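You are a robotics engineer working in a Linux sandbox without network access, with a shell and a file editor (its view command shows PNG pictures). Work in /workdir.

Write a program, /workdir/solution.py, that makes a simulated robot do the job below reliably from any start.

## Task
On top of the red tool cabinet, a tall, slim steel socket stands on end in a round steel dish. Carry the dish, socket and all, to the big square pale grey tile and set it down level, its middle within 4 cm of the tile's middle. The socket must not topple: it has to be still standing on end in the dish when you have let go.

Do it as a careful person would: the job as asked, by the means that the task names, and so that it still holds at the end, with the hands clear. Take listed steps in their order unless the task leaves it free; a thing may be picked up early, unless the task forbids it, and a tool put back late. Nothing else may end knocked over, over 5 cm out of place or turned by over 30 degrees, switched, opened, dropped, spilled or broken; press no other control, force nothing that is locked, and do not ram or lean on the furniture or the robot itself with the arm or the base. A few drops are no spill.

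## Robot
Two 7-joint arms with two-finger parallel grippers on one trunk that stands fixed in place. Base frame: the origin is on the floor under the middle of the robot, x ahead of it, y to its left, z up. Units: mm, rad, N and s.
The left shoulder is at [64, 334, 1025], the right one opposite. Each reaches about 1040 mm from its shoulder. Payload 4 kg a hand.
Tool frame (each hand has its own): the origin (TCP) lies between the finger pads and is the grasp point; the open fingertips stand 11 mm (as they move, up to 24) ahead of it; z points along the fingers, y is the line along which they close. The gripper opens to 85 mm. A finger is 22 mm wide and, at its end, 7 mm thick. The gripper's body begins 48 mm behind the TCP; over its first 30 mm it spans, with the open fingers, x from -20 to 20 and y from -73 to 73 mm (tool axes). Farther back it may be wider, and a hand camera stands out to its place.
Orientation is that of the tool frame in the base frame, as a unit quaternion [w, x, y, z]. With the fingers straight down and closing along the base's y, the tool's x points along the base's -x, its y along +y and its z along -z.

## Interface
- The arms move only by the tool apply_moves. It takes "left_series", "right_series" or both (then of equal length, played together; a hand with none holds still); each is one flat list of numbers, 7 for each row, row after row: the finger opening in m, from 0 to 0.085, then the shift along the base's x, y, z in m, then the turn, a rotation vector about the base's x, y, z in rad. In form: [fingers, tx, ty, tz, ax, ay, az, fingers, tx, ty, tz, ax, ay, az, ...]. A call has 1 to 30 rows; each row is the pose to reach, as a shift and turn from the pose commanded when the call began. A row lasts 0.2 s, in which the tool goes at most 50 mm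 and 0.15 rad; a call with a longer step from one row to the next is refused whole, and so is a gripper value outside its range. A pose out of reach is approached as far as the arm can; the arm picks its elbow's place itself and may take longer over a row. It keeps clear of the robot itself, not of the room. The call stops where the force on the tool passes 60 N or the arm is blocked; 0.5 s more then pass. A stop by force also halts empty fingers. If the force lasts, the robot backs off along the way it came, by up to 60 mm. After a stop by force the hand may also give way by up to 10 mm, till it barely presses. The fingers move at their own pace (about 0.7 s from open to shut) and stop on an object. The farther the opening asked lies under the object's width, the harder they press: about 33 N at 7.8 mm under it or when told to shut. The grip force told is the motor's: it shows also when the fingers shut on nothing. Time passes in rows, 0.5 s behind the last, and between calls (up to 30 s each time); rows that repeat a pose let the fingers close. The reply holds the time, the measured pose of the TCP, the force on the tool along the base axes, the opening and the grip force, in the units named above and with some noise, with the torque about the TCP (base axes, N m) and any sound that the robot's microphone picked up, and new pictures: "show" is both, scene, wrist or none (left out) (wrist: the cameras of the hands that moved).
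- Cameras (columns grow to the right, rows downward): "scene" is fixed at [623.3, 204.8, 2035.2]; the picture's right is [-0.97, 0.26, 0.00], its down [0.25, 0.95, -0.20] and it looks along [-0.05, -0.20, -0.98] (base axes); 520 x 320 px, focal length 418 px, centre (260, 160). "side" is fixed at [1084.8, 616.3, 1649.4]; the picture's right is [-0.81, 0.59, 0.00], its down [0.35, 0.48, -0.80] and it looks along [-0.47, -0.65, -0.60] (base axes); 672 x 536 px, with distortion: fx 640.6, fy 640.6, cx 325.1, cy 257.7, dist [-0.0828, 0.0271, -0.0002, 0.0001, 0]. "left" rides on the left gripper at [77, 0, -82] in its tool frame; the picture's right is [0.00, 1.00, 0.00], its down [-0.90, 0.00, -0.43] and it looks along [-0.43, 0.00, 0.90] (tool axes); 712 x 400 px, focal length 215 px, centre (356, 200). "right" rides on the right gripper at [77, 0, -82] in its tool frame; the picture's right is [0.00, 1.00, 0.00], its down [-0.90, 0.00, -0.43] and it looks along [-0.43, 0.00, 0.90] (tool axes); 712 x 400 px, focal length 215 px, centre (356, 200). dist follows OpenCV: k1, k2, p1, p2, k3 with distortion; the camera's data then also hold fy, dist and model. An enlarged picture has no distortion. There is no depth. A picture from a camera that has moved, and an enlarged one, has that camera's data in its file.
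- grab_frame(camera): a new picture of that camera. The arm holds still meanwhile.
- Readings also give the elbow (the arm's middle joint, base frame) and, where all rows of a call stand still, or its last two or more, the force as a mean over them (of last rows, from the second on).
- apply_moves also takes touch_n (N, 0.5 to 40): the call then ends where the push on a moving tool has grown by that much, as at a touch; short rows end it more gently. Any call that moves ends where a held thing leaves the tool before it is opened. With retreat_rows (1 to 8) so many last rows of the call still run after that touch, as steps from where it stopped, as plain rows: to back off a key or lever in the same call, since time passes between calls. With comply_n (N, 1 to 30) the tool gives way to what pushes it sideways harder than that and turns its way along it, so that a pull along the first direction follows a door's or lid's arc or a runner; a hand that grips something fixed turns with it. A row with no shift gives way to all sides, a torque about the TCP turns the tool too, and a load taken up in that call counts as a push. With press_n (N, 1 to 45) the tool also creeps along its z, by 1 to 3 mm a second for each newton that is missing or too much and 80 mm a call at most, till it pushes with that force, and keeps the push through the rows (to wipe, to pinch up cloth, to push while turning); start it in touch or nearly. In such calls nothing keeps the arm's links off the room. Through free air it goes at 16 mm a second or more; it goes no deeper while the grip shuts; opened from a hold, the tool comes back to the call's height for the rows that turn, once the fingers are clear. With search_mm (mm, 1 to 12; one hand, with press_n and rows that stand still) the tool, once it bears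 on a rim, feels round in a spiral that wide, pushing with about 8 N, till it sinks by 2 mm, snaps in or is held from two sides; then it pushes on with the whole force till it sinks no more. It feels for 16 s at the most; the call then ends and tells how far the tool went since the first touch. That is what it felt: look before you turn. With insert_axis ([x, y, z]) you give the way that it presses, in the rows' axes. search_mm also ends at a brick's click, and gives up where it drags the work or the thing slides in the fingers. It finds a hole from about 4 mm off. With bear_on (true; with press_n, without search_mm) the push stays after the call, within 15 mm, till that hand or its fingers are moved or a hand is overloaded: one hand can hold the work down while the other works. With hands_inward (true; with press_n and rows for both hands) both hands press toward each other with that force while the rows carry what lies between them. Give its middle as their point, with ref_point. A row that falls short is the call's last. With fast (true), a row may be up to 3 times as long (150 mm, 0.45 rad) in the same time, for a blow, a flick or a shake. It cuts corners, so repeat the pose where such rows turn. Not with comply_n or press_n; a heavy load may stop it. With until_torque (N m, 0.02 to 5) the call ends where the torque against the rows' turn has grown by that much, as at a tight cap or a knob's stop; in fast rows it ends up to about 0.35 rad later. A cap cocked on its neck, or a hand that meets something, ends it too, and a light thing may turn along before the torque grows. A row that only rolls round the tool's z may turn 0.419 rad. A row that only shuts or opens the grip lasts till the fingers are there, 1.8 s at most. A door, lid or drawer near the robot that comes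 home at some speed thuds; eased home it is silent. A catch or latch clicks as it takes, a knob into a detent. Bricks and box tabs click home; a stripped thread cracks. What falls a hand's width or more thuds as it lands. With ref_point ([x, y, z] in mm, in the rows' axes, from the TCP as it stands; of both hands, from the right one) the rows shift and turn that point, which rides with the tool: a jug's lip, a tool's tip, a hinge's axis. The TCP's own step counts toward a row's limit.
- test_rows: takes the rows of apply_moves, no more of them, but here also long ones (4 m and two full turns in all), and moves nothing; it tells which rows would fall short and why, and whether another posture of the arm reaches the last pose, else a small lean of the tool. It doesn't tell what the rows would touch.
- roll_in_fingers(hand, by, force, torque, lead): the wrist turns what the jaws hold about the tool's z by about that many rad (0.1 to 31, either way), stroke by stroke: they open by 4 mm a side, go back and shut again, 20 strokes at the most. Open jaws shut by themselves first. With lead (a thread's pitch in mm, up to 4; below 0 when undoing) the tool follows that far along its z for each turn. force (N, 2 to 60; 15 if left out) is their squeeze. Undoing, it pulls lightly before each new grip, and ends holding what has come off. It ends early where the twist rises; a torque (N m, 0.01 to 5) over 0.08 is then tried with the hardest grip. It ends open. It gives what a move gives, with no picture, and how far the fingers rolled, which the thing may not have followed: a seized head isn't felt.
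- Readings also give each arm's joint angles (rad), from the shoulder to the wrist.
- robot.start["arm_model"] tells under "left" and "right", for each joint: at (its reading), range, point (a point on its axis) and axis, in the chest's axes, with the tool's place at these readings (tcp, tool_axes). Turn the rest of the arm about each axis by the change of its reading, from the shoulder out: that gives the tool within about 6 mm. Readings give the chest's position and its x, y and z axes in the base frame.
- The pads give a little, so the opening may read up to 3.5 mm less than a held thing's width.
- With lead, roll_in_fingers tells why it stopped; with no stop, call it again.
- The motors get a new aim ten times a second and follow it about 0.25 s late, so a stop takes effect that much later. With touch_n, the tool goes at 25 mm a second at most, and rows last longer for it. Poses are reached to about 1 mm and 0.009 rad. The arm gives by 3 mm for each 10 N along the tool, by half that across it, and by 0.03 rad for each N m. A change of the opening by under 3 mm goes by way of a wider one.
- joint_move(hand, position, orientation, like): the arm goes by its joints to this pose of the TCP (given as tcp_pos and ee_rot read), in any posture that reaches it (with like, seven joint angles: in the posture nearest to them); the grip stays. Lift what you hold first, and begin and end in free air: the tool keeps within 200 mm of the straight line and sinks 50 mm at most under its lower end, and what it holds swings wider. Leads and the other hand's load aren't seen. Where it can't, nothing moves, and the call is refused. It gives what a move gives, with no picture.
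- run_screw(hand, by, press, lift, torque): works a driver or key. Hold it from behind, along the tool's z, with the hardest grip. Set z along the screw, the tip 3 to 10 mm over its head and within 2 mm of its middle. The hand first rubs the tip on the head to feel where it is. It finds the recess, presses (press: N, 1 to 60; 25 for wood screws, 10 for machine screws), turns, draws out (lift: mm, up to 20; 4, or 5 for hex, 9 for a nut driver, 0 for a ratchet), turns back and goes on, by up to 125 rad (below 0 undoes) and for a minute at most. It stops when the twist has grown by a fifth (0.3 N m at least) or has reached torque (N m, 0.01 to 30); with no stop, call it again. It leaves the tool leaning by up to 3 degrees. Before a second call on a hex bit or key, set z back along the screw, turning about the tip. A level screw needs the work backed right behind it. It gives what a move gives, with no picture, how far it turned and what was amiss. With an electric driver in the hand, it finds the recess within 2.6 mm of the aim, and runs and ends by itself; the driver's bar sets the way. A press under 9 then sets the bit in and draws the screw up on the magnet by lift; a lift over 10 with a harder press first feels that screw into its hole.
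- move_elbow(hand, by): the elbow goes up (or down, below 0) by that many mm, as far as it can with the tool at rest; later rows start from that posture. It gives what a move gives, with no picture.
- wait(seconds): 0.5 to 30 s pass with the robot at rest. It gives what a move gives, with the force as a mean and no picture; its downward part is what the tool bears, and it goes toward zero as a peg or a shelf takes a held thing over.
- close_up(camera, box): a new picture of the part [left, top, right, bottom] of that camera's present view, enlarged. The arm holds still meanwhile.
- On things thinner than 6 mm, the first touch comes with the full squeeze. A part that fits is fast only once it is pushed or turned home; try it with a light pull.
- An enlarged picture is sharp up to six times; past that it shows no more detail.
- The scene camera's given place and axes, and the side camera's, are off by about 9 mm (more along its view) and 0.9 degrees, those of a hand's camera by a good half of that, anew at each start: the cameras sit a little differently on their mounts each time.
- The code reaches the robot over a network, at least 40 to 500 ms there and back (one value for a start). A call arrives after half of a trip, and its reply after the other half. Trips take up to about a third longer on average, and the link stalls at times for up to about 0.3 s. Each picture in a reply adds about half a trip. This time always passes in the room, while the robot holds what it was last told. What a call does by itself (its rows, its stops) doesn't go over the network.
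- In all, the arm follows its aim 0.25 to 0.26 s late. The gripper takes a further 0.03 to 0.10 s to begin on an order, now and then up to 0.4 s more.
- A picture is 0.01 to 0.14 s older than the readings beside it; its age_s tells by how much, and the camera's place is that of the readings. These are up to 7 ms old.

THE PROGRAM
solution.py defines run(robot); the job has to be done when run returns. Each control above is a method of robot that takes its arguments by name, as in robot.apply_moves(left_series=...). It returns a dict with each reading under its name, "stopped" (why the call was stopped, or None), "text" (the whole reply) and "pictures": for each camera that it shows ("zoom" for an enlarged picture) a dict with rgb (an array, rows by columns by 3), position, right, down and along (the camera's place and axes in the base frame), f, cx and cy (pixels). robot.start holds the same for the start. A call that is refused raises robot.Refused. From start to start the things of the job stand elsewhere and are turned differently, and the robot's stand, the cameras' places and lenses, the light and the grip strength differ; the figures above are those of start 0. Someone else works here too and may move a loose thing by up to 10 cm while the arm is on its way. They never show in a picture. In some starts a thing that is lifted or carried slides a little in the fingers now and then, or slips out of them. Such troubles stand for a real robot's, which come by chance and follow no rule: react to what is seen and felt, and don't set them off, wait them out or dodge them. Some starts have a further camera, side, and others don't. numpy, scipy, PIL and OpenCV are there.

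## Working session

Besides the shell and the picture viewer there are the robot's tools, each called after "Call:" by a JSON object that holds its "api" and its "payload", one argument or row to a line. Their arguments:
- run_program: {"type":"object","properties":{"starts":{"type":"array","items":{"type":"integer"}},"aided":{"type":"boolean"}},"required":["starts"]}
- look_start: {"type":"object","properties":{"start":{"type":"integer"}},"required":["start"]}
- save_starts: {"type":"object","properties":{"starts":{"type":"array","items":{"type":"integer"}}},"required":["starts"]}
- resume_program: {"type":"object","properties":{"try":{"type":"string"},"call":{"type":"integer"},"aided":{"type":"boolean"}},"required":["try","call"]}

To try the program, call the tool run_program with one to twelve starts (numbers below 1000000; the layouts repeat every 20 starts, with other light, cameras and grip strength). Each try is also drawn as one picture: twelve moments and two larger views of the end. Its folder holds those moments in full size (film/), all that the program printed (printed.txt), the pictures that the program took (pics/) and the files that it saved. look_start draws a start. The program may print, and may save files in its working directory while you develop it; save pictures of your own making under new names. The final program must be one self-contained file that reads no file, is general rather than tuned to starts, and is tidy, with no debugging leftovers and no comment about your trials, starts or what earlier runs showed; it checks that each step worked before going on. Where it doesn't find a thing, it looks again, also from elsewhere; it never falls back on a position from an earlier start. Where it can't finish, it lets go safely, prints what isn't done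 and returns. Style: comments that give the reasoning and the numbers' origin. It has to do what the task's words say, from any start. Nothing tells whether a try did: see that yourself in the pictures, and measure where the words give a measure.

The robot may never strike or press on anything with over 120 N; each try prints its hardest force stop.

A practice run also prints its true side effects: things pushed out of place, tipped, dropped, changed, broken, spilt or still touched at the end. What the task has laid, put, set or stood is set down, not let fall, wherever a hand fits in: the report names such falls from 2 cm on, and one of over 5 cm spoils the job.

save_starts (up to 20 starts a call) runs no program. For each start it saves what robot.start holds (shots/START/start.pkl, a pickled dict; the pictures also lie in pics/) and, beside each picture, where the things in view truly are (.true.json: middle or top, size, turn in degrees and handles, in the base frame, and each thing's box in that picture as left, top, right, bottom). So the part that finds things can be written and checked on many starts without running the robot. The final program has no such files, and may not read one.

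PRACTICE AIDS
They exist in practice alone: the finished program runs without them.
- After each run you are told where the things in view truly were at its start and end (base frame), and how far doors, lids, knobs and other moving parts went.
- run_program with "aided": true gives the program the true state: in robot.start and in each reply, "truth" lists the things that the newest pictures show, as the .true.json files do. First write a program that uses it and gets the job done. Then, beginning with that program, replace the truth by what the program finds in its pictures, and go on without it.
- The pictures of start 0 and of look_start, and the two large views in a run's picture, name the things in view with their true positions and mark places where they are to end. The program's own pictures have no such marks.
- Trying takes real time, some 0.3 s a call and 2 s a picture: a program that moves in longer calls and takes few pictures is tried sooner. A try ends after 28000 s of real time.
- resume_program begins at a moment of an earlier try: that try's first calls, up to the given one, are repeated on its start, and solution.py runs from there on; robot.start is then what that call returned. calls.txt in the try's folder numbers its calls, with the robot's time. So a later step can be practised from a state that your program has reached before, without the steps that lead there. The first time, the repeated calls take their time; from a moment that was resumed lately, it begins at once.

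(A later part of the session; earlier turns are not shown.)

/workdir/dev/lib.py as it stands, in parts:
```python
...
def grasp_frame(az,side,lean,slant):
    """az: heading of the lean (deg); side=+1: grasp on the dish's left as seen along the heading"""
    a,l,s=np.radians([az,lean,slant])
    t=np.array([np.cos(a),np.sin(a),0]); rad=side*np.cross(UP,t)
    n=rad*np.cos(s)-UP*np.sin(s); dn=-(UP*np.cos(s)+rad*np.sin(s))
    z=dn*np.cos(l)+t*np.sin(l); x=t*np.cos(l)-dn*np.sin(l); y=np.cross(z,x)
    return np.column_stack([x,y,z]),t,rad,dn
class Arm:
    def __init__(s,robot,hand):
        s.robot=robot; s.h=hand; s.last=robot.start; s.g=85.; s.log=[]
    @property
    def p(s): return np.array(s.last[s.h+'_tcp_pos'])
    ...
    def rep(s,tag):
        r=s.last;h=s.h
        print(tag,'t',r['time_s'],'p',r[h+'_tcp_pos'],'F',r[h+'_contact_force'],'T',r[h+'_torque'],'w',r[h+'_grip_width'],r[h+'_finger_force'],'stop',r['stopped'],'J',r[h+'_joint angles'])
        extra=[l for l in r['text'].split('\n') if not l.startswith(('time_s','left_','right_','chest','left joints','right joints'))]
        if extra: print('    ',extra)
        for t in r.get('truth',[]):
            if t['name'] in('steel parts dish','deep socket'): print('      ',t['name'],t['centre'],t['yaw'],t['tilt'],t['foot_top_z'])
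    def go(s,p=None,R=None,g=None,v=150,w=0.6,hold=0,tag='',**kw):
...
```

```bash
cd /workdir; cat > dev/mont.py <<'EOF'
import cv2, numpy as np, sys
def mont(files,cols,out,h=400):
    ims=[cv2.imread(f) if isinstance(f,str) else f for f in files]
    ims=[cv2.resize(i,(int(i.shape[1]*h/i.shape[0]),h),interpolation=cv2.INTER_AREA) for i in ims]
    for f,i in zip(files,ims):
        if isinstance(f,str): cv2.putText(i,'/'.join(f.split('/')[-3::2]),(4,16),0,0.5,(0,255,255),1)
    rows=[np.hstack(ims[k:k+cols]) for k in range(0,len(ims),cols)]
    w=max(r.shape[1] for r in rows)
    cv2.imwrite(out,np.vstack([np.pad(r,((0,0),(0,w-r.shape[1]),(0,0))) for r in rows]))
if __name__=='__main__':
    mont(sys.argv[3:],int(sys.argv[1]),'/tmp/a.png',int(sys.argv[2]))
EOF
P=runs/003_start0/pics; python3 dev/mont.py 2 400 $P/032_left.png $P/033_left.png $P/038_left.png $P/039_zoom.png $P/038_scene.png $P/009_zoom.png
```

```text
(no output)
```

View /tmp/a.png

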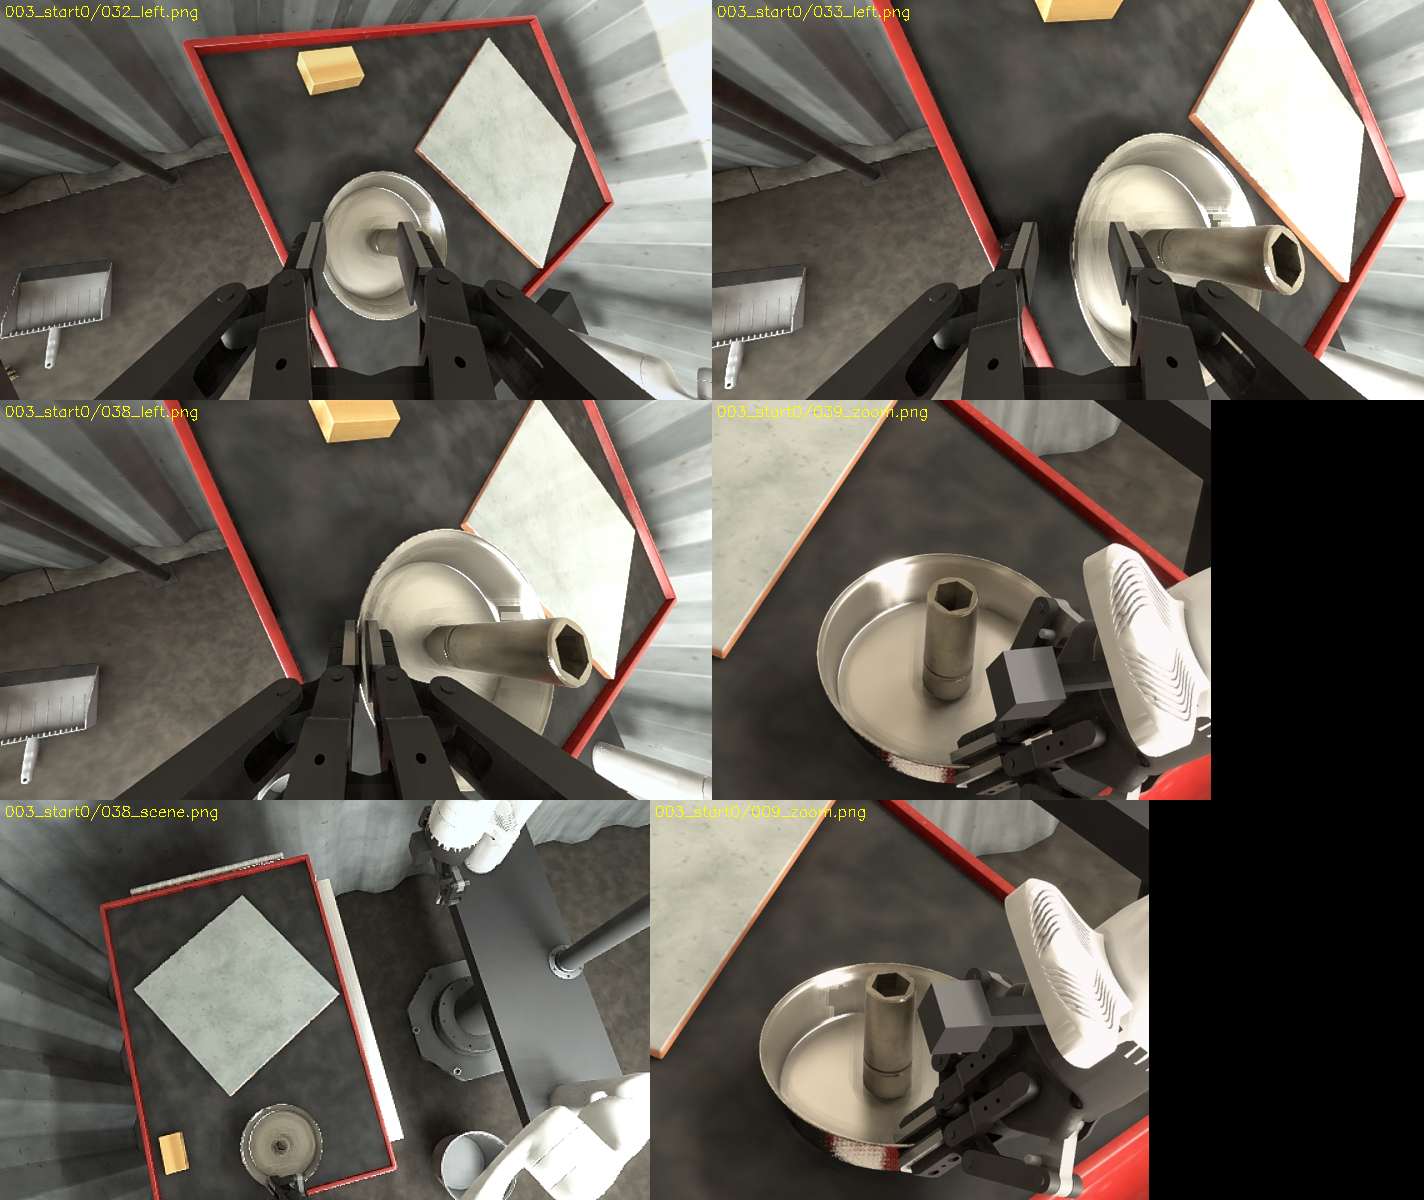

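```bash
cd /workdir; sed -i "s/,'J',r\[h+'_joint angles'\])/)/" dev/lib.py; python3 - <<'EOF'
s=open('/workdir/dev/lib.py').read()
old=s[s.index("        for t in r.get('truth'"):s.index("    def go(")]
new="""        T={t['name']:t for t in r.get('truth',[])}
        s.T.update(T)
        print('        '+' | '.join(f"{k.split()[-1]} {T[k]['centre']} y{T[k]['yaw']} t{T[k]['tilt']}" for k in ('steel parts dish','deep socket','glazed floor tile') if k in T))
"""
s=s.replace(old,new).replace("s.log=[]","s.log=[]; s.T={t['name']:t for t in robot.start.get('truth',[])}")
open('/workdir/dev/lib.py','w').write(s)
EOF
cat > dev/aided.py <<'EOF'
SH=np.array([62,333,1025.])
def pose(d,az,lean,slant=20):
    R,t,rad,dn=grasp_frame(az,1,lean,slant)
    l=np.radians(lean)
    low=24*np.cos(l)+11*np.sin(l); ahead=24*np.sin(l)-11*np.cos(l)
    return np.array(d)+rad*69+[0,0,-14]+dn*(10-low)-t*ahead,R
def plan(d,g):
    for lean in (25,30,35,40,45,50,55):
        best=None
        for az in range(-60,60,5):
            w=0
            for c in (d,g):
                P,R=pose(c,az,lean)
                w=max(w,np.linalg.norm(P+[0,0,70]-309.5*R[:,2]-SH))
            if best is None or w<best[0]: best=(w,az,lean)
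        if best[0]<705: return best
    return best
def run(robot):
    A=Arm(robot,'left')
    dish=lambda:np.r_[A.T['steel parts dish']['centre'][:2],1002.]
    tile=lambda:np.r_[A.T['glazed floor tile']['centre'][:2],1011.]
    w,az,lean=plan(dish(),tile()); print('plan',w,az,lean)
    Rz=lambda a:Rot.from_euler('z',a,degrees=True).as_matrix()
    A.go([420,300,1190],Rz(110)@A.R,tag='turn')
    P,R=pose(dish(),az,lean)
    A.go(P+[0,0,100],R,g=40,tag='hover',show='both')
    P,R=pose(dish(),az,lean)
    A.go(P+[0,0,50],R,g=40,tag='hover2',show='wrist')
    P,R=pose(dish(),az,lean)
    A.go(P,R,v=40,tag='down',touch_n=3)
    A.go(g=10,hold=1,tag='c10')
    A.go(g=0,hold=4,tag='c0')
    A.go(A.p+[0,0,20],v=15,hold=4,tag='lift20',show='wrist')
    z=A.p[2]
    for k in range(5):
        Q,R=pose(tile(),az,lean)
        q=A.p+(Q-A.p)/(5-k); q[2]=z
        r=A.go(q,R,v=50,hold=4,tag='carry')
    A.go(Q+[0,0,-3],R,v=10,hold=4,tag='lower',touch_n=3,show='wrist')
    A.go(g=10,hold=2,tag='o10')
    A.go(g=40,hold=2,tag='o40')
    A.go(A.p+[0,0,80],v=60,tag='up',show='both')
    pickle.dump(A.log,open('log.pkl','wb'))
EOF
cat dev/lib.py dev/aided.py > solution.py
```

```text
(no output)
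```

Call:
{"api": "run_program", "payload": {
  "starts": [0,1,2,3,4,5,6,7,8,9,10,11],
  "aided": true
}}

```text
start 0: the program ran to its end; ended at 42 s after 16 calls; force stops 0; side effects: none; picture: runs/004_start0/film.png
truly, at the start (base frame, mm): steel parts dish middle [707.0, 230.0, 981.0], turned -90.0 degrees; glazed floor tile middle [740.0, -80.0, 964.0], turned 119.0 degrees; deep socket middle [707.0, 230.0, 1011.0], turned -90.0 degrees
truly, at the end (base frame, mm): steel parts dish middle [747.0, -77.0, 990.0], turned -82.0 degrees; glazed floor tile middle [740.0, -80.0, 964.0], turned 119.0 degrees; deep socket middle [751.0, -74.0, 1020.0], turned -79.0 degrees; top tool cabinet drawer middle [644.0, 0.0, 852.0], slid to 0.0 (shut 0.0, open 375.0); wood offcut middle [927.0, 200.0, 970.0], turned -90.0 degrees; second tool cabinet drawer middle [644.0, 0.0, 726.0], slid to 0.0 (shut 0.0, open 375.0)
truly, parts that move: top tool cabinet drawer slides from 0 (shut) to 375 (open) mm: 0 at the start, 0 to 0 on the way, 0 at the end; second tool cabinet drawer slides from 0 (shut) to 375 (open) mm: 0 at the start, 0 to 0 on the way, 0 at the end; third tool cabinet drawer slides from 0 (shut) to 375 (open) mm: 0 at the start, 0 to 0 on the way, 0 at the end
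.4 28.8 stop None
        dish [713.0, 234.0, 1002.0] y-84.0 t1 | socket [716.0, 237.0, 1031.0] y-81.0 t1 | tile [740.0, -80.0, 964.0] y119.0 t0
carry t 22.0 p [688.1, 238.8, 1023.8] F [-0.1, 0.2, -4.7] T [0.29, 0.14, -0.01] w 3.4 28.7 stop None
        dish [719.0, 172.0, 1001.0] y-84.0 t1 | socket [723.0, 176.0, 1031.0] y-81.0 t1 | tile [740.0, -80.0, 964.0] y119.0 t0
carry t 25.0 p [694.2, 176.5, 1023.7] F [-0.4, -0.6, -2.8] T [0.3, 0.15, 0.01] w 3.4 28.6 stop None
        dish [725.0, 110.0, 1002.0] y-84.0 t2 | socket [729.0, 113.0, 1032.0] y-81.0 t2 | tile [740.0, -80.0, 964.0] y119.0 t0
carry t 28.0 p [701.4, 114.3, 1024.7] F [-0.5, -0.1, -4.1] T [0.28, 0.11, -0.02] w 3.4 28.6 stop None
        dish [733.0, 48.0, 1002.0] y-84.0 t1 | socket [736.0, 51.0, 1032.0] y-81.0 t1 | tile [740.0, -80.0, 964.0] y119.0 t0
carry t 31.0 p [707.6, 52.1, 1022.4] F [-0.3, 0.5, -4.3] T [0.28, 0.18, -0.03] w 2.7 28.1 stop None
        dish [740.0, -15.0, 995.0] y-82.0 t1 | socket [743.0, -12.0, 1025.0] y-79.0 t1 | tile [740.0, -80.0, 964.0] y119.0 t0
carry t 34.0 p [714.2, -10.0, 1024.6] F [0.1, -0.6, -4.0] T [0.28, 0.09, 0.01] w 2.7 28.2 stop None
        dish [747.0, -77.0, 997.0] y-82.0 t1 | socket [750.0, -74.0, 1027.0] y-79.0 t1 | tile [740.0, -80.0, 964.0] y119.0 t0
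lower t 36.1 p [714.5, -10.0, 1016.4] F [-0.6, 0.9, -1.6] T [0.15, 0.13, 0.02] w 2.7 28.4 stop stopped in row 6 (left hand): the force on the tool changed by as much as was asked; the commanded pose now lies on the row's line, as far along as the tool got
     ["stopped in row 6 (left hand): the force on the tool changed by as much as was asked; the commanded pose now lies on the row's line, as far along as the tool got"]
        dish [747.0, -77.0, 990.0] y-82.0 t0 | socket [750.0, -74.0, 1020.0] y-79.0 t0 | tile [740.0, -80.0, 964.0] y119.0 t0
o10 t 37.8 p [714.5, -10.0, 1016.6] F [-0.7, -0.3, 0.4] T [-0.01, 0.0, 0.0] w 10.2 0.1 stop None
        dish [747.0, -77.0, 990.0] y-82.0 t0 | socket [751.0, -74.0, 1020.0] y-79.0 t0 | tile [740.0, -80.0, 964.0] y119.0 t0
o40 t 39.6 p [714.5, -9.9, 1016.5] F [0.5, -0.3, 0.4] T [0.0, 0.02, 0.01] w 40.1 0.1 stop None
        dish [747.0, -77.0, 990.0] y-82.0 t0 | socket [751.0, -74.0, 1020.0] y-79.0 t0 | tile [740.0, -80.0, 964.0] y119.0 t0
up t 41.8 p [714.3, -10.0, 1097.1] F [-0.1, 0.1, -0.4] T [-0.01, 0.02, -0.02] w 40.1 0.0 stop None
        dish [747.0, -77.0, 990.0] y-82.0 t0 | socket [751.0, -74.0, 1020.0] y-79.0 t0 | tile [740.0, -80.0, 964.0] y119.0 t0

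start 1: the program ran to its end; ended at 21 s after 16 calls; force stops 0; side effects: none; picture: runs/004_start1/film.png
truly, at the start (base frame, mm): steel parts dish middle [590.0, 130.0, 981.0], turned -90.0 degrees; glazed floor tile middle [696.0, -170.0, 964.0], turned 54.0 degrees; vice jaw middle [390.0, 640.0, 1010.0], slid to 0.0 (shut 0.0, open 80.0); vice screw bar middle [315.0, 640.0, 986.0], turned to 0.0 degrees (shut 0.0, open 200.0); deep socket middle [590.0, 130.0, 1011.0], turned -90.0 degrees; top tool cabinet drawer middle [594.0, -100.0, 852.0], slid to 0.0 (shut 0.0, open 375.0)
truly, at the end (base frame, mm): steel parts dish middle [590.0, 130.0, 981.0], turned -90.0 degrees; glazed floor tile middle [696.0, -170.0, 964.0], turned 54.0 degrees; vice jaw middle [390.0, 640.0, 1010.0], slid to 0.0 (shut 0.0, open 80.0); vice screw bar middle [315.0, 640.0, 986.0], turned to 0.0 degrees (shut 0.0, open 200.0); deep socket middle [590.0, 130.0, 1011.0], turned -90.0 degrees; top tool cabinet drawer middle [594.0, -100.0, 852.0], slid to 0.0 (shut 0.0, open 375.0)
truly, parts that move: vice jaw slides from 0 (shut) to 80 (open) mm: 0 at the start, 0 to 0 on the way, 0 at the end; vice screw bar turns from 0 (shut) to 200 (open) degrees: 0 at the start, 0 to 0 on the way, 0 at the end; top tool cabinet drawer slides from 0 (shut) to 375 (open) mm: 0 at the start, 0 to 0 on the way, 0 at the end
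 0.105 rad)']
        dish [590.0, 130.0, 981.0] y-90.0 t0 | socket [590.0, 130.0, 1011.0] y-90.0 t0 | tile [696.0, -170.0, 964.0] y54.0 t0
carry t 14.8 p [374.7, 417.6, 1191.4] F [-0.4, 0.1, 0.3] T [0.01, -0.01, -0.02] w 0.0 20.4 stop None
     ['left hand out of reach, approached as far as the arm can: row 1 (row 1: joint 6, 7 at its end (1 is at the shoulder); short by 10.0 mm and 0.105 rad)']
        dish [590.0, 130.0, 981.0] y-90.0 t0 | socket [590.0, 130.0, 1011.0] y-90.0 t0 | tile [696.0, -170.0, 964.0] y54.0 t0
carry t 15.6 p [374.7, 417.8, 1190.4] F [-0.5, 0.0, 0.1] T [-0.01, 0.0, 0.01] w 0.0 20.6 stop None
     ['left hand out of reach, approached as far as the arm can: row 1 (row 1: joint 6, 7 at its end (1 is at the shoulder); short by 11.0 mm and 0.087 rad)']
        dish [590.0, 130.0, 981.0] y-90.0 t0 | socket [590.0, 130.0, 1011.0] y-90.0 t0 | tile [696.0, -170.0, 964.0] y54.0 t0
carry t 16.3 p [375.1, 416.6, 1189.3] F [0.2, 0.0, 0.1] T [0.03, 0.01, 0.0] w 0.0 20.5 stop None
     ['left hand out of reach, approached as far as the arm can: row 1 (row 1: joint 6, 7 at its end (1 is at the shoulder); short by 23.0 mm and 0.087 rad)']
        dish [590.0, 130.0, 981.0] y-90.0 t0 | socket [590.0, 130.0, 1011.0] y-90.0 t0 | tile [696.0, -170.0, 964.0] y54.0 t0
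lower t 17.1 p [375.5, 415.5, 1188.0] F [0.2, -0.5, 0.1] T [-0.03, 0.01, -0.02] w 0.0 20.2 stop None
     ['left hand out of reach, approached as far as the arm can: row 1 (row 1: joint 6, 7 at its end (1 is at the shoulder); short by 24.0 mm and 0.087 rad)']
        dish [590.0, 130.0, 981.0] y-90.0 t0 | socket [590.0, 130.0, 1011.0] y-90.0 t0 | tile [696.0, -170.0, 964.0] y54.0 t0
o10 t 18.6 p [375.4, 415.9, 1188.1] F [0.2, 0.6, 0.1] T [0.0, 0.0, 0.0] w 10.1 0.0 stop None
        dish [590.0, 130.0, 981.0] y-90.0 t0 | socket [590.0, 130.0, 1011.0] y-90.0 t0 | tile [696.0, -170.0, 964.0] y54.0 t0
o40 t 20.1 p [375.4, 415.9, 1188.1] F [0.5, -0.3, -0.1] T [0.01, 0.01, 0.01] w 39.9 0.0 stop None
        dish [590.0, 130.0, 981.0] y-90.0 t0 | socket [590.0, 130.0, 1011.0] y-90.0 t0 | tile [696.0, -170.0, 964.0] y54.0 t0
up t 21.1 p [374.4, 416.8, 1191.6] F [-0.5, 0.6, -1.0] T [0.0, -0.01, 0.0] w 39.9 0.1 stop None
     ['left hand out of reach, approached as far as the arm can: row 2 (row 2: joint 6, 7 at its end (1 is at the shoulder); short by 12.0 mm and 0.0 rad)']
        dish [590.0, 130.0, 981.0] y-90.0 t0 | socket [590.0, 130.0, 1011.0] y-90.0 t0 | tile [696.0, -170.0, 964.0] y54.0 t0

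start 2: the program ran to its end; ended at 42 s after 16 calls; force stops 0; side effects: none; picture: runs/004_start2/film.png
truly, at the start (base frame, mm): steel parts dish middle [536.0, 130.0, 981.0], turned -90.0 degrees; glazed floor tile middle [653.0, -197.0, 964.0], turned 34.0 degrees; deep socket middle [536.0, 130.0, 1011.0], turned -90.0 degrees; top tool cabinet drawer middle [544.0, -100.0, 852.0], slid to 0.0 (shut 0.0, open 375.0)
truly, at the end (base frame, mm): steel parts dish middle [657.0, -196.0, 990.0], turned -88.0 degrees; glazed floor tile middle [653.0, -197.0, 964.0], turned 34.0 degrees; deep socket middle [662.0, -198.0, 1020.0], turned -85.0 degrees; top tool cabinet drawer middle [544.0, -100.0, 852.0], slid to 0.0 (shut 0.0, open 375.0); wood offcut middle [756.0, 100.0, 970.0], turned -90.0 degrees; second tool cabinet drawer middle [544.0, -100.0, 726.0], slid to 0.0 (shut 0.0, open 375.0)
truly, parts that move: top tool cabinet drawer slides from 0 (shut) to 375 (open) mm: 0 at the start, 0 to 0 on the way, 0 at the end; vice jaw slides from 0 (shut) to 80 (open) mm: 0 at the start, 0 to 0 on the way, 0 at the end; vice screw bar turns from 0 (shut) to 200 (open) degrees: 0 at the start, 0 to 0 on the way, 0 at the end; second tool cabinet drawer slides from 0 (shut) to 375 (open) mm: 0 at the start, 0 to 0 on the way, 0 at the end; third tool cabinet drawer slides from 0 (shut) to 375 (open) mm: 0 at the start, 0 to 0 on the way, 0 at the end
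stop None
        dish [539.0, 132.0, 998.0] y-87.0 t2 | socket [540.0, 132.0, 1028.0] y-86.0 t2 | tile [653.0, -197.0, 964.0] y34.0 t0
carry t 20.9 p [546.6, 137.6, 1023.1] F [-0.7, -0.7, -4.2] T [0.3, 0.08, -0.02] w 5.3 33.5 stop None
        dish [562.0, 67.0, 998.0] y-88.0 t2 | socket [564.0, 66.0, 1028.0] y-86.0 t2 | tile [653.0, -197.0, 964.0] y34.0 t0
carry t 23.9 p [570.1, 72.0, 1022.4] F [-0.4, 0.1, -4.3] T [0.31, 0.06, 0.01] w 5.3 33.6 stop None
        dish [585.0, 1.0, 997.0] y-88.0 t3 | socket [587.0, 0.0, 1027.0] y-87.0 t3 | tile [653.0, -197.0, 964.0] y34.0 t0
carry t 27.5 p [591.9, 6.5, 1023.4] F [-0.5, 0.6, 0.6] T [0.28, 0.06, -0.01] w 5.4 33.2 stop None
        dish [607.0, -64.0, 993.0] y-88.0 t4 | socket [612.0, -69.0, 1023.0] y-85.0 t4 | tile [653.0, -197.0, 964.0] y34.0 t0
carry t 30.5 p [616.3, -58.0, 1022.7] F [-0.1, 0.6, 0.2] T [0.23, 0.06, 0.03] w 5.4 33.5 stop None
        dish [631.0, -129.0, 993.0] y-89.0 t4 | socket [636.0, -133.0, 1022.0] y-86.0 t4 | tile [653.0, -197.0, 964.0] y34.0 t0
carry t 33.4 p [639.5, -124.0, 1020.7] F [-1.2, 0.2, -0.8] T [0.21, 0.07, -0.02] w 5.4 33.6 stop None
        dish [655.0, -195.0, 992.0] y-88.0 t3 | socket [660.0, -199.0, 1022.0] y-85.0 t3 | tile [653.0, -197.0, 964.0] y34.0 t0
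lower t 35.5 p [640.6, -124.0, 1015.2] F [0.7, -1.3, -0.7] T [0.15, -0.05, -0.05] w 4.6 33.0 stop stopped in row 7 (left hand): the force on the tool changed by as much as was asked; the commanded pose now lies on the row's line, as far along as the tool got
     ["stopped in row 7 (left hand): the force on the tool changed by as much as was asked; the commanded pose now lies on the row's line, as far along as the tool got"]
        dish [657.0, -196.0, 991.0] y-87.0 t1 | socket [662.0, -197.0, 1021.0] y-84.0 t1 | tile [653.0, -197.0, 964.0] y34.0 t0
o10 t 37.9 p [640.9, -124.0, 1014.3] F [0.0, 0.0, -0.1] T [-0.04, 0.01, -0.01] w 10.1 0.1 stop None
        dish [657.0, -196.0, 990.0] y-88.0 t0 | socket [662.0, -198.0, 1020.0] y-85.0 t0 | tile [653.0, -197.0, 964.0] y34.0 t0
o40 t 39.5 p [640.9, -124.0, 1014.2] F [0.1, -0.5, 0.0] T [0.02, -0.02, 0.0] w 40.1 0.1 stop None
        dish [657.0, -196.0, 990.0] y-88.0 t0 | socket [662.0, -198.0, 1020.0] y-85.0 t0 | tile [653.0, -197.0, 964.0] y34.0 t0
up t 41.6 p [641.0, -122.4, 1094.2] F [0.3, -1.1, 0.3] T [-0.02, -0.03, 0.0] w 40.1 0.1 stop None
        dish [657.0, -196.0, 990.0] y-88.0 t0 | socket [662.0, -198.0, 1020.0] y-85.0 t0 | tile [653.0, -197.0, 964.0] y34.0 t0

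start 3: the program ran to its end; ended at 27 s after 16 calls; force stops 0; side effects: none; picture: runs/004_start3/film.png
truly, at the start (base frame, mm): steel parts dish middle [653.0, 180.0, 981.0], turned -90.0 degrees; glazed floor tile middle [704.0, -117.0, 964.0], turned -98.0 degrees; vice screw bar middle [365.0, 690.0, 986.0], turned to 0.0 degrees (shut 0.0, open 200.0); vice jaw middle [440.0, 690.0, 1010.0], slid to 0.0 (shut 0.0, open 80.0)
truly, at the end (base frame, mm): steel parts dish middle [653.0, 180.0, 981.0], turned -90.0 degrees; glazed floor tile middle [704.0, -117.0, 964.0], turned -98.0 degrees; vice jaw middle [440.0, 690.0, 1010.0], slid to 0.0 (shut 0.0, open 80.0); vice screw bar middle [365.0, 690.0, 986.0], turned to 0.0 degrees (shut 0.0, open 200.0); deep socket middle [653.0, 180.0, 1011.0], turned -90.0 degrees
truly, parts that move: vice screw bar turns from 0 (shut) to 200 (open) degrees: 0 at the start, 0 to 0 on the way, 0 at the end; vice jaw slides from 0 (shut) to 80 (open) mm: 0 at the start, 0 to 0 on the way, 0 at the end
ish [653.0, 180.0, 981.0] y-90.0 t0 | socket [653.0, 180.0, 1011.0] y-90.0 t0 | tile [704.0, -117.0, 964.0] y-98.0 t0
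carry t 18.0 p [368.9, 422.6, 1192.1] F [-0.1, -0.3, -0.1] T [0.0, 0.01, 0.01] w 0.0 31.0 stop None
     ['left hand out of reach, approached as far as the arm can: row 1 (row 1: joint 6, 7 at its end (1 is at the shoulder); short by 10.0 mm and 0.105 rad)']
        dish [653.0, 180.0, 981.0] y-90.0 t0 | socket [653.0, 180.0, 1011.0] y-90.0 t0 | tile [704.0, -117.0, 964.0] y-98.0 t0
carry t 19.1 p [368.9, 422.5, 1192.1] F [-0.5, 0.4, 0.3] T [0.04, -0.02, -0.01] w 0.0 30.9 stop None
     ['left hand out of reach, approached as far as the arm can: row 1 (row 1: joint 6, 7 at its end (1 is at the shoulder); short by 10.0 mm and 0.087 rad)']
        dish [653.0, 180.0, 981.0] y-90.0 t0 | socket [653.0, 180.0, 1011.0] y-90.0 t0 | tile [704.0, -117.0, 964.0] y-98.0 t0
carry t 20.2 p [369.6, 421.3, 1190.5] F [-0.6, -0.3, -0.6] T [0.04, -0.06, 0.02] w 0.0 31.6 stop None
     ['left hand out of reach, approached as far as the arm can: row 1 (row 1: joint 6, 7 at its end (1 is at the shoulder); short by 20.0 mm and 0.087 rad)']
        dish [653.0, 180.0, 981.0] y-90.0 t0 | socket [653.0, 180.0, 1011.0] y-90.0 t0 | tile [704.0, -117.0, 964.0] y-98.0 t0
lower t 21.4 p [369.7, 421.2, 1189.6] F [0.3, 0.7, -0.3] T [0.03, 0.01, 0.01] w 0.0 31.2 stop None
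     ['left hand out of reach, approached as far as the arm can: row 1 (row 1: joint 6, 7 at its end (1 is at the shoulder); short by 22.0 mm and 0.087 rad)']
        dish [653.0, 180.0, 981.0] y-90.0 t0 | socket [653.0, 180.0, 1011.0] y-90.0 t0 | tile [704.0, -117.0, 964.0] y-98.0 t0
o10 t 23.3 p [369.8, 420.9, 1189.6] F [-0.2, -0.7, -0.7] T [0.02, -0.02, -0.01] w 10.0 0.0 stop None
        dish [653.0, 180.0, 981.0] y-90.0 t0 | socket [653.0, 180.0, 1011.0] y-90.0 t0 | tile [704.0, -117.0, 964.0] y-98.0 t0
o40 t 25.2 p [369.8, 420.9, 1189.6] F [1.1, -0.3, 0.2] T [0.02, 0.02, -0.04] w 39.9 0.0 stop None
        dish [653.0, 180.0, 981.0] y-90.0 t0 | socket [653.0, 180.0, 1011.0] y-90.0 t0 | tile [704.0, -117.0, 964.0] y-98.0 t0
up t 26.6 p [369.2, 421.6, 1192.3] F [-0.3, -0.3, 0.1] T [-0.01, 0.02, -0.03] w 39.9 0.1 stop None
     ['left hand out of reach, approached as far as the arm can: row 2 (row 2: joint 6, 7 at its end (1 is at the shoulder); short by 13.0 mm and 0.0 rad)']
        dish [653.0, 180.0, 981.0] y-90.0 t0 | socket [653.0, 180.0, 1011.0] y-90.0 t0 | tile [704.0, -117.0, 964.0] y-98.0 t0

start 4: the program ran to its end; ended at 42 s after 16 calls; force stops 0; side effects: none; picture: runs/004_start4/film.png
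truly, at the start (base frame, mm): steel parts dish middle [630.0, 278.0, 981.0], turned -90.0 degrees; glazed floor tile middle [733.0, 14.0, 964.0], turned -8.0 degrees; deep socket middle [630.0, 278.0, 1011.0], turned -90.0 degrees; top tool cabinet drawer middle [594.0, 0.0, 852.0], slid to 0.0 (shut 0.0, open 375.0)
truly, at the end (base frame, mm): steel parts dish middle [738.0, 17.0, 990.0], turned -86.0 degrees; glazed floor tile middle [733.0, 14.0, 964.0], turned -8.0 degrees; deep socket middle [739.0, 17.0, 1020.0], turned -86.0 degrees; wood offcut middle [850.0, 248.0, 970.0], turned -90.0 degrees; top tool cabinet drawer middle [594.0, 0.0, 852.0], slid to 0.0 (shut 0.0, open 375.0); second tool cabinet drawer middle [594.0, 0.0, 726.0], slid to 0.0 (shut 0.0, open 375.0)
truly, parts that move: top tool cabinet drawer slides from 0 (shut) to 375 (open) mm: 0 at the start, 0 to 0 on the way, 0 at the end; vice jaw slides from 0 (shut) to 80 (open) mm: 0 at the start, 0 to 0 on the way, 0 at the end; second tool cabinet drawer slides from 0 (shut) to 375 (open) mm: 0 at the start, 0 to 0 on the way, 0 at the end; third tool cabinet drawer slides from 0 (shut) to 375 (open) mm: 0 at the start, 0 to 0 on the way, 0 at the end
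-4.3] T [0.24, 0.16, -0.03] w 5.1 27.5 stop None
        dish [633.0, 283.0, 1002.0] y-86.0 t2 | socket [633.0, 284.0, 1032.0] y-86.0 t2 | tile [733.0, 14.0, 964.0] y-8.0 t0
carry t 22.2 p [616.8, 292.5, 1023.8] F [-0.3, 0.9, -4.7] T [0.24, 0.2, -0.02] w 5.1 27.9 stop None
        dish [654.0, 229.0, 1002.0] y-86.0 t2 | socket [654.0, 229.0, 1032.0] y-86.0 t2 | tile [733.0, 14.0, 964.0] y-8.0 t0
carry t 25.1 p [639.2, 240.4, 1023.5] F [-0.7, -0.1, -4.9] T [0.27, 0.15, -0.01] w 5.1 27.7 stop None
        dish [676.0, 177.0, 1002.0] y-86.0 t1 | socket [676.0, 177.0, 1032.0] y-86.0 t1 | tile [733.0, 14.0, 964.0] y-8.0 t0
carry t 27.9 p [659.9, 186.8, 1023.5] F [-0.6, -0.6, -4.4] T [0.26, 0.15, -0.01] w 5.1 27.8 stop None
        dish [697.0, 123.0, 1001.0] y-86.0 t1 | socket [697.0, 124.0, 1031.0] y-86.0 t1 | tile [733.0, 14.0, 964.0] y-8.0 t0
carry t 30.8 p [680.1, 134.4, 1022.1] F [-0.7, -0.5, -4.1] T [0.25, 0.16, 0.03] w 5.1 27.8 stop None
        dish [717.0, 71.0, 1000.0] y-86.0 t1 | socket [717.0, 71.0, 1030.0] y-86.0 t1 | tile [733.0, 14.0, 964.0] y-8.0 t0
carry t 33.7 p [700.7, 81.8, 1023.2] F [-0.1, 0.2, -4.4] T [0.25, 0.15, 0.0] w 5.1 27.2 stop None
        dish [737.0, 18.0, 1001.0] y-86.0 t1 | socket [738.0, 19.0, 1031.0] y-86.0 t1 | tile [733.0, 14.0, 964.0] y-8.0 t0
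lower t 36.0 p [700.8, 81.2, 1013.1] F [0.5, 0.1, -2.8] T [0.25, 0.13, -0.02] w 5.1 27.7 stop stopped in row 7 (left hand): the force on the tool changed by as much as was asked; the commanded pose now lies on the row's line, as far along as the tool got
     ["stopped in row 7 (left hand): the force on the tool changed by as much as was asked; the commanded pose now lies on the row's line, as far along as the tool got"]
        dish [738.0, 17.0, 991.0] y-86.0 t2 | socket [738.0, 18.0, 1021.0] y-86.0 t2 | tile [733.0, 14.0, 964.0] y-8.0 t0
o10 t 37.8 p [700.8, 81.2, 1013.1] F [0.1, 0.0, 0.1] T [-0.03, 0.0, -0.01] w 10.0 0.1 stop None
        dish [738.0, 17.0, 990.0] y-86.0 t0 | socket [739.0, 17.0, 1020.0] y-86.0 t0 | tile [733.0, 14.0, 964.0] y-8.0 t0
o40 t 39.6 p [700.8, 81.1, 1013.1] F [0.4, -0.4, -0.2] T [-0.02, -0.01, 0.02] w 39.9 0.0 stop None
        dish [738.0, 17.0, 990.0] y-86.0 t0 | socket [739.0, 17.0, 1020.0] y-86.0 t0 | tile [733.0, 14.0, 964.0] y-8.0 t0
up t 41.9 p [702.5, 80.2, 1093.2] F [-0.2, 0.0, 0.1] T [0.02, 0.05, 0.0] w 39.9 0.1 stop None
        dish [738.0, 17.0, 990.0] y-86.0 t0 | socket [739.0, 17.0, 1020.0] y-86.0 t0 | tile [733.0, 14.0, 964.0] y-8.0 t0

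start 5: the program ran to its end; ended at 39 s after 16 calls; force stops 0; side effects: none; picture: runs/004_start5/film.png
truly, at the start (base frame, mm): steel parts dish middle [598.0, 180.0, 981.0], turned -90.0 degrees; glazed floor tile middle [638.0, -210.0, 964.0], turned -90.0 degrees; deep socket middle [598.0, 180.0, 1011.0], turned -90.0 degrees; top tool cabinet drawer middle [594.0, -50.0, 852.0], slid to 0.0 (shut 0.0, open 375.0)
truly, at the end (base frame, mm): steel parts dish middle [641.0, -208.0, 990.0], turned -86.0 degrees; glazed floor tile middle [638.0, -210.0, 964.0], turned -90.0 degrees; deep socket middle [647.0, -207.0, 1020.0], turned -80.0 degrees; top tool cabinet drawer middle [594.0, -50.0, 852.0], slid to 0.0 (shut 0.0, open 375.0); wood offcut middle [818.0, 150.0, 970.0], turned -90.0 degrees; second tool cabinet drawer middle [594.0, -50.0, 726.0], slid to 0.0 (shut 0.0, open 375.0)
truly, parts that move: top tool cabinet drawer slides from 0 (shut) to 375 (open) mm: 0 at the start, 0 to 0 on the way, 0 at the end; vice jaw slides from 0 (shut) to 80 (open) mm: 0 at the start, 0 to 0 on the way, 0 at the end; second tool cabinet drawer slides from 0 (shut) to 375 (open) mm: 0 at the start, 0 to 0 on the way, 0 at the end; third tool cabinet drawer slides from 0 (shut) to 375 (open) mm: 0 at the start, 0 to 0 on the way, 0 at the end
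sh [602.0, 182.0, 1001.0] y-86.0 t1 | socket [610.0, 183.0, 1031.0] y-80.0 t1 | tile [638.0, -210.0, 964.0] y-90.0 t0
carry t 19.6 p [593.6, 174.3, 1022.6] F [1.0, 1.2, -4.2] T [0.31, 0.07, -0.03] w 5.4 33.3 stop None
        dish [610.0, 103.0, 1002.0] y-86.0 t2 | socket [617.0, 105.0, 1032.0] y-80.0 t2 | tile [638.0, -210.0, 964.0] y-90.0 t0
carry t 22.5 p [600.5, 97.2, 1022.5] F [-0.2, 1.1, -4.6] T [0.31, 0.07, 0.0] w 5.4 33.4 stop None
        dish [617.0, 26.0, 1001.0] y-86.0 t1 | socket [624.0, 28.0, 1031.0] y-80.0 t1 | tile [638.0, -210.0, 964.0] y-90.0 t0
carry t 25.5 p [609.6, 17.9, 1021.9] F [0.2, 0.5, -5.1] T [0.3, 0.1, -0.02] w 5.4 33.8 stop None
        dish [626.0, -53.0, 1001.0] y-86.0 t1 | socket [633.0, -51.0, 1030.0] y-80.0 t1 | tile [638.0, -210.0, 964.0] y-90.0 t0
carry t 28.4 p [616.9, -59.4, 1023.1] F [-0.8, 0.6, -4.0] T [0.31, 0.09, -0.03] w 5.4 34.2 stop None
        dish [633.0, -130.0, 1002.0] y-86.0 t1 | socket [640.0, -129.0, 1032.0] y-80.0 t1 | tile [638.0, -210.0, 964.0] y-90.0 t0
carry t 31.4 p [625.1, -135.9, 1023.1] F [-1.0, -0.3, -4.4] T [0.29, 0.07, -0.01] w 5.4 33.2 stop None
        dish [641.0, -207.0, 1002.0] y-86.0 t1 | socket [649.0, -205.0, 1031.0] y-80.0 t1 | tile [638.0, -210.0, 964.0] y-90.0 t0
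lower t 33.6 p [624.2, -136.9, 1011.7] F [-0.9, 0.0, -2.2] T [0.27, 0.06, -0.02] w 5.4 33.1 stop stopped in row 8 (left hand): the force on the tool changed by as much as was asked; the commanded pose now lies on the row's line, as far along as the tool got
     ["stopped in row 8 (left hand): the force on the tool changed by as much as was asked; the commanded pose now lies on the row's line, as far along as the tool got"]
        dish [641.0, -208.0, 991.0] y-86.0 t1 | socket [648.0, -206.0, 1021.0] y-80.0 t1 | tile [638.0, -210.0, 964.0] y-90.0 t0
o10 t 35.0 p [624.2, -136.9, 1011.8] F [-0.3, 0.2, 0.4] T [0.0, -0.02, -0.02] w 9.7 0.1 stop None
        dish [641.0, -208.0, 990.0] y-86.0 t0 | socket [647.0, -207.0, 1020.0] y-80.0 t0 | tile [638.0, -210.0, 964.0] y-90.0 t0
o40 t 36.7 p [624.2, -136.9, 1011.8] F [-0.3, -0.1, 1.6] T [0.01, -0.02, 0.01] w 39.8 0.0 stop None
        dish [641.0, -208.0, 990.0] y-86.0 t0 | socket [647.0, -207.0, 1020.0] y-80.0 t0 | tile [638.0, -210.0, 964.0] y-90.0 t0
up t 38.6 p [624.2, -136.4, 1092.6] F [-0.6, -0.1, 0.1] T [-0.01, 0.02, 0.01] w 39.8 0.0 stop None
        dish [641.0, -208.0, 990.0] y-86.0 t0 | socket [647.0, -207.0, 1020.0] y-80.0 t0 | tile [638.0, -210.0, 964.0] y-90.0 t0

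start 6: the program ran to its end; ended at 27 s after 16 calls; force stops 0; side effects: none; picture: runs/004_start6/film.png
truly, at the start (base frame, mm): steel parts dish middle [733.0, 180.0, 981.0], turned -90.0 degrees; glazed floor tile middle [743.0, -179.0, 964.0], turned -103.0 degrees; vice screw bar middle [365.0, 690.0, 986.0], turned to 0.0 degrees (shut 0.0, open 200.0); vice jaw middle [440.0, 690.0, 1010.0], slid to 0.0 (shut 0.0, open 80.0)
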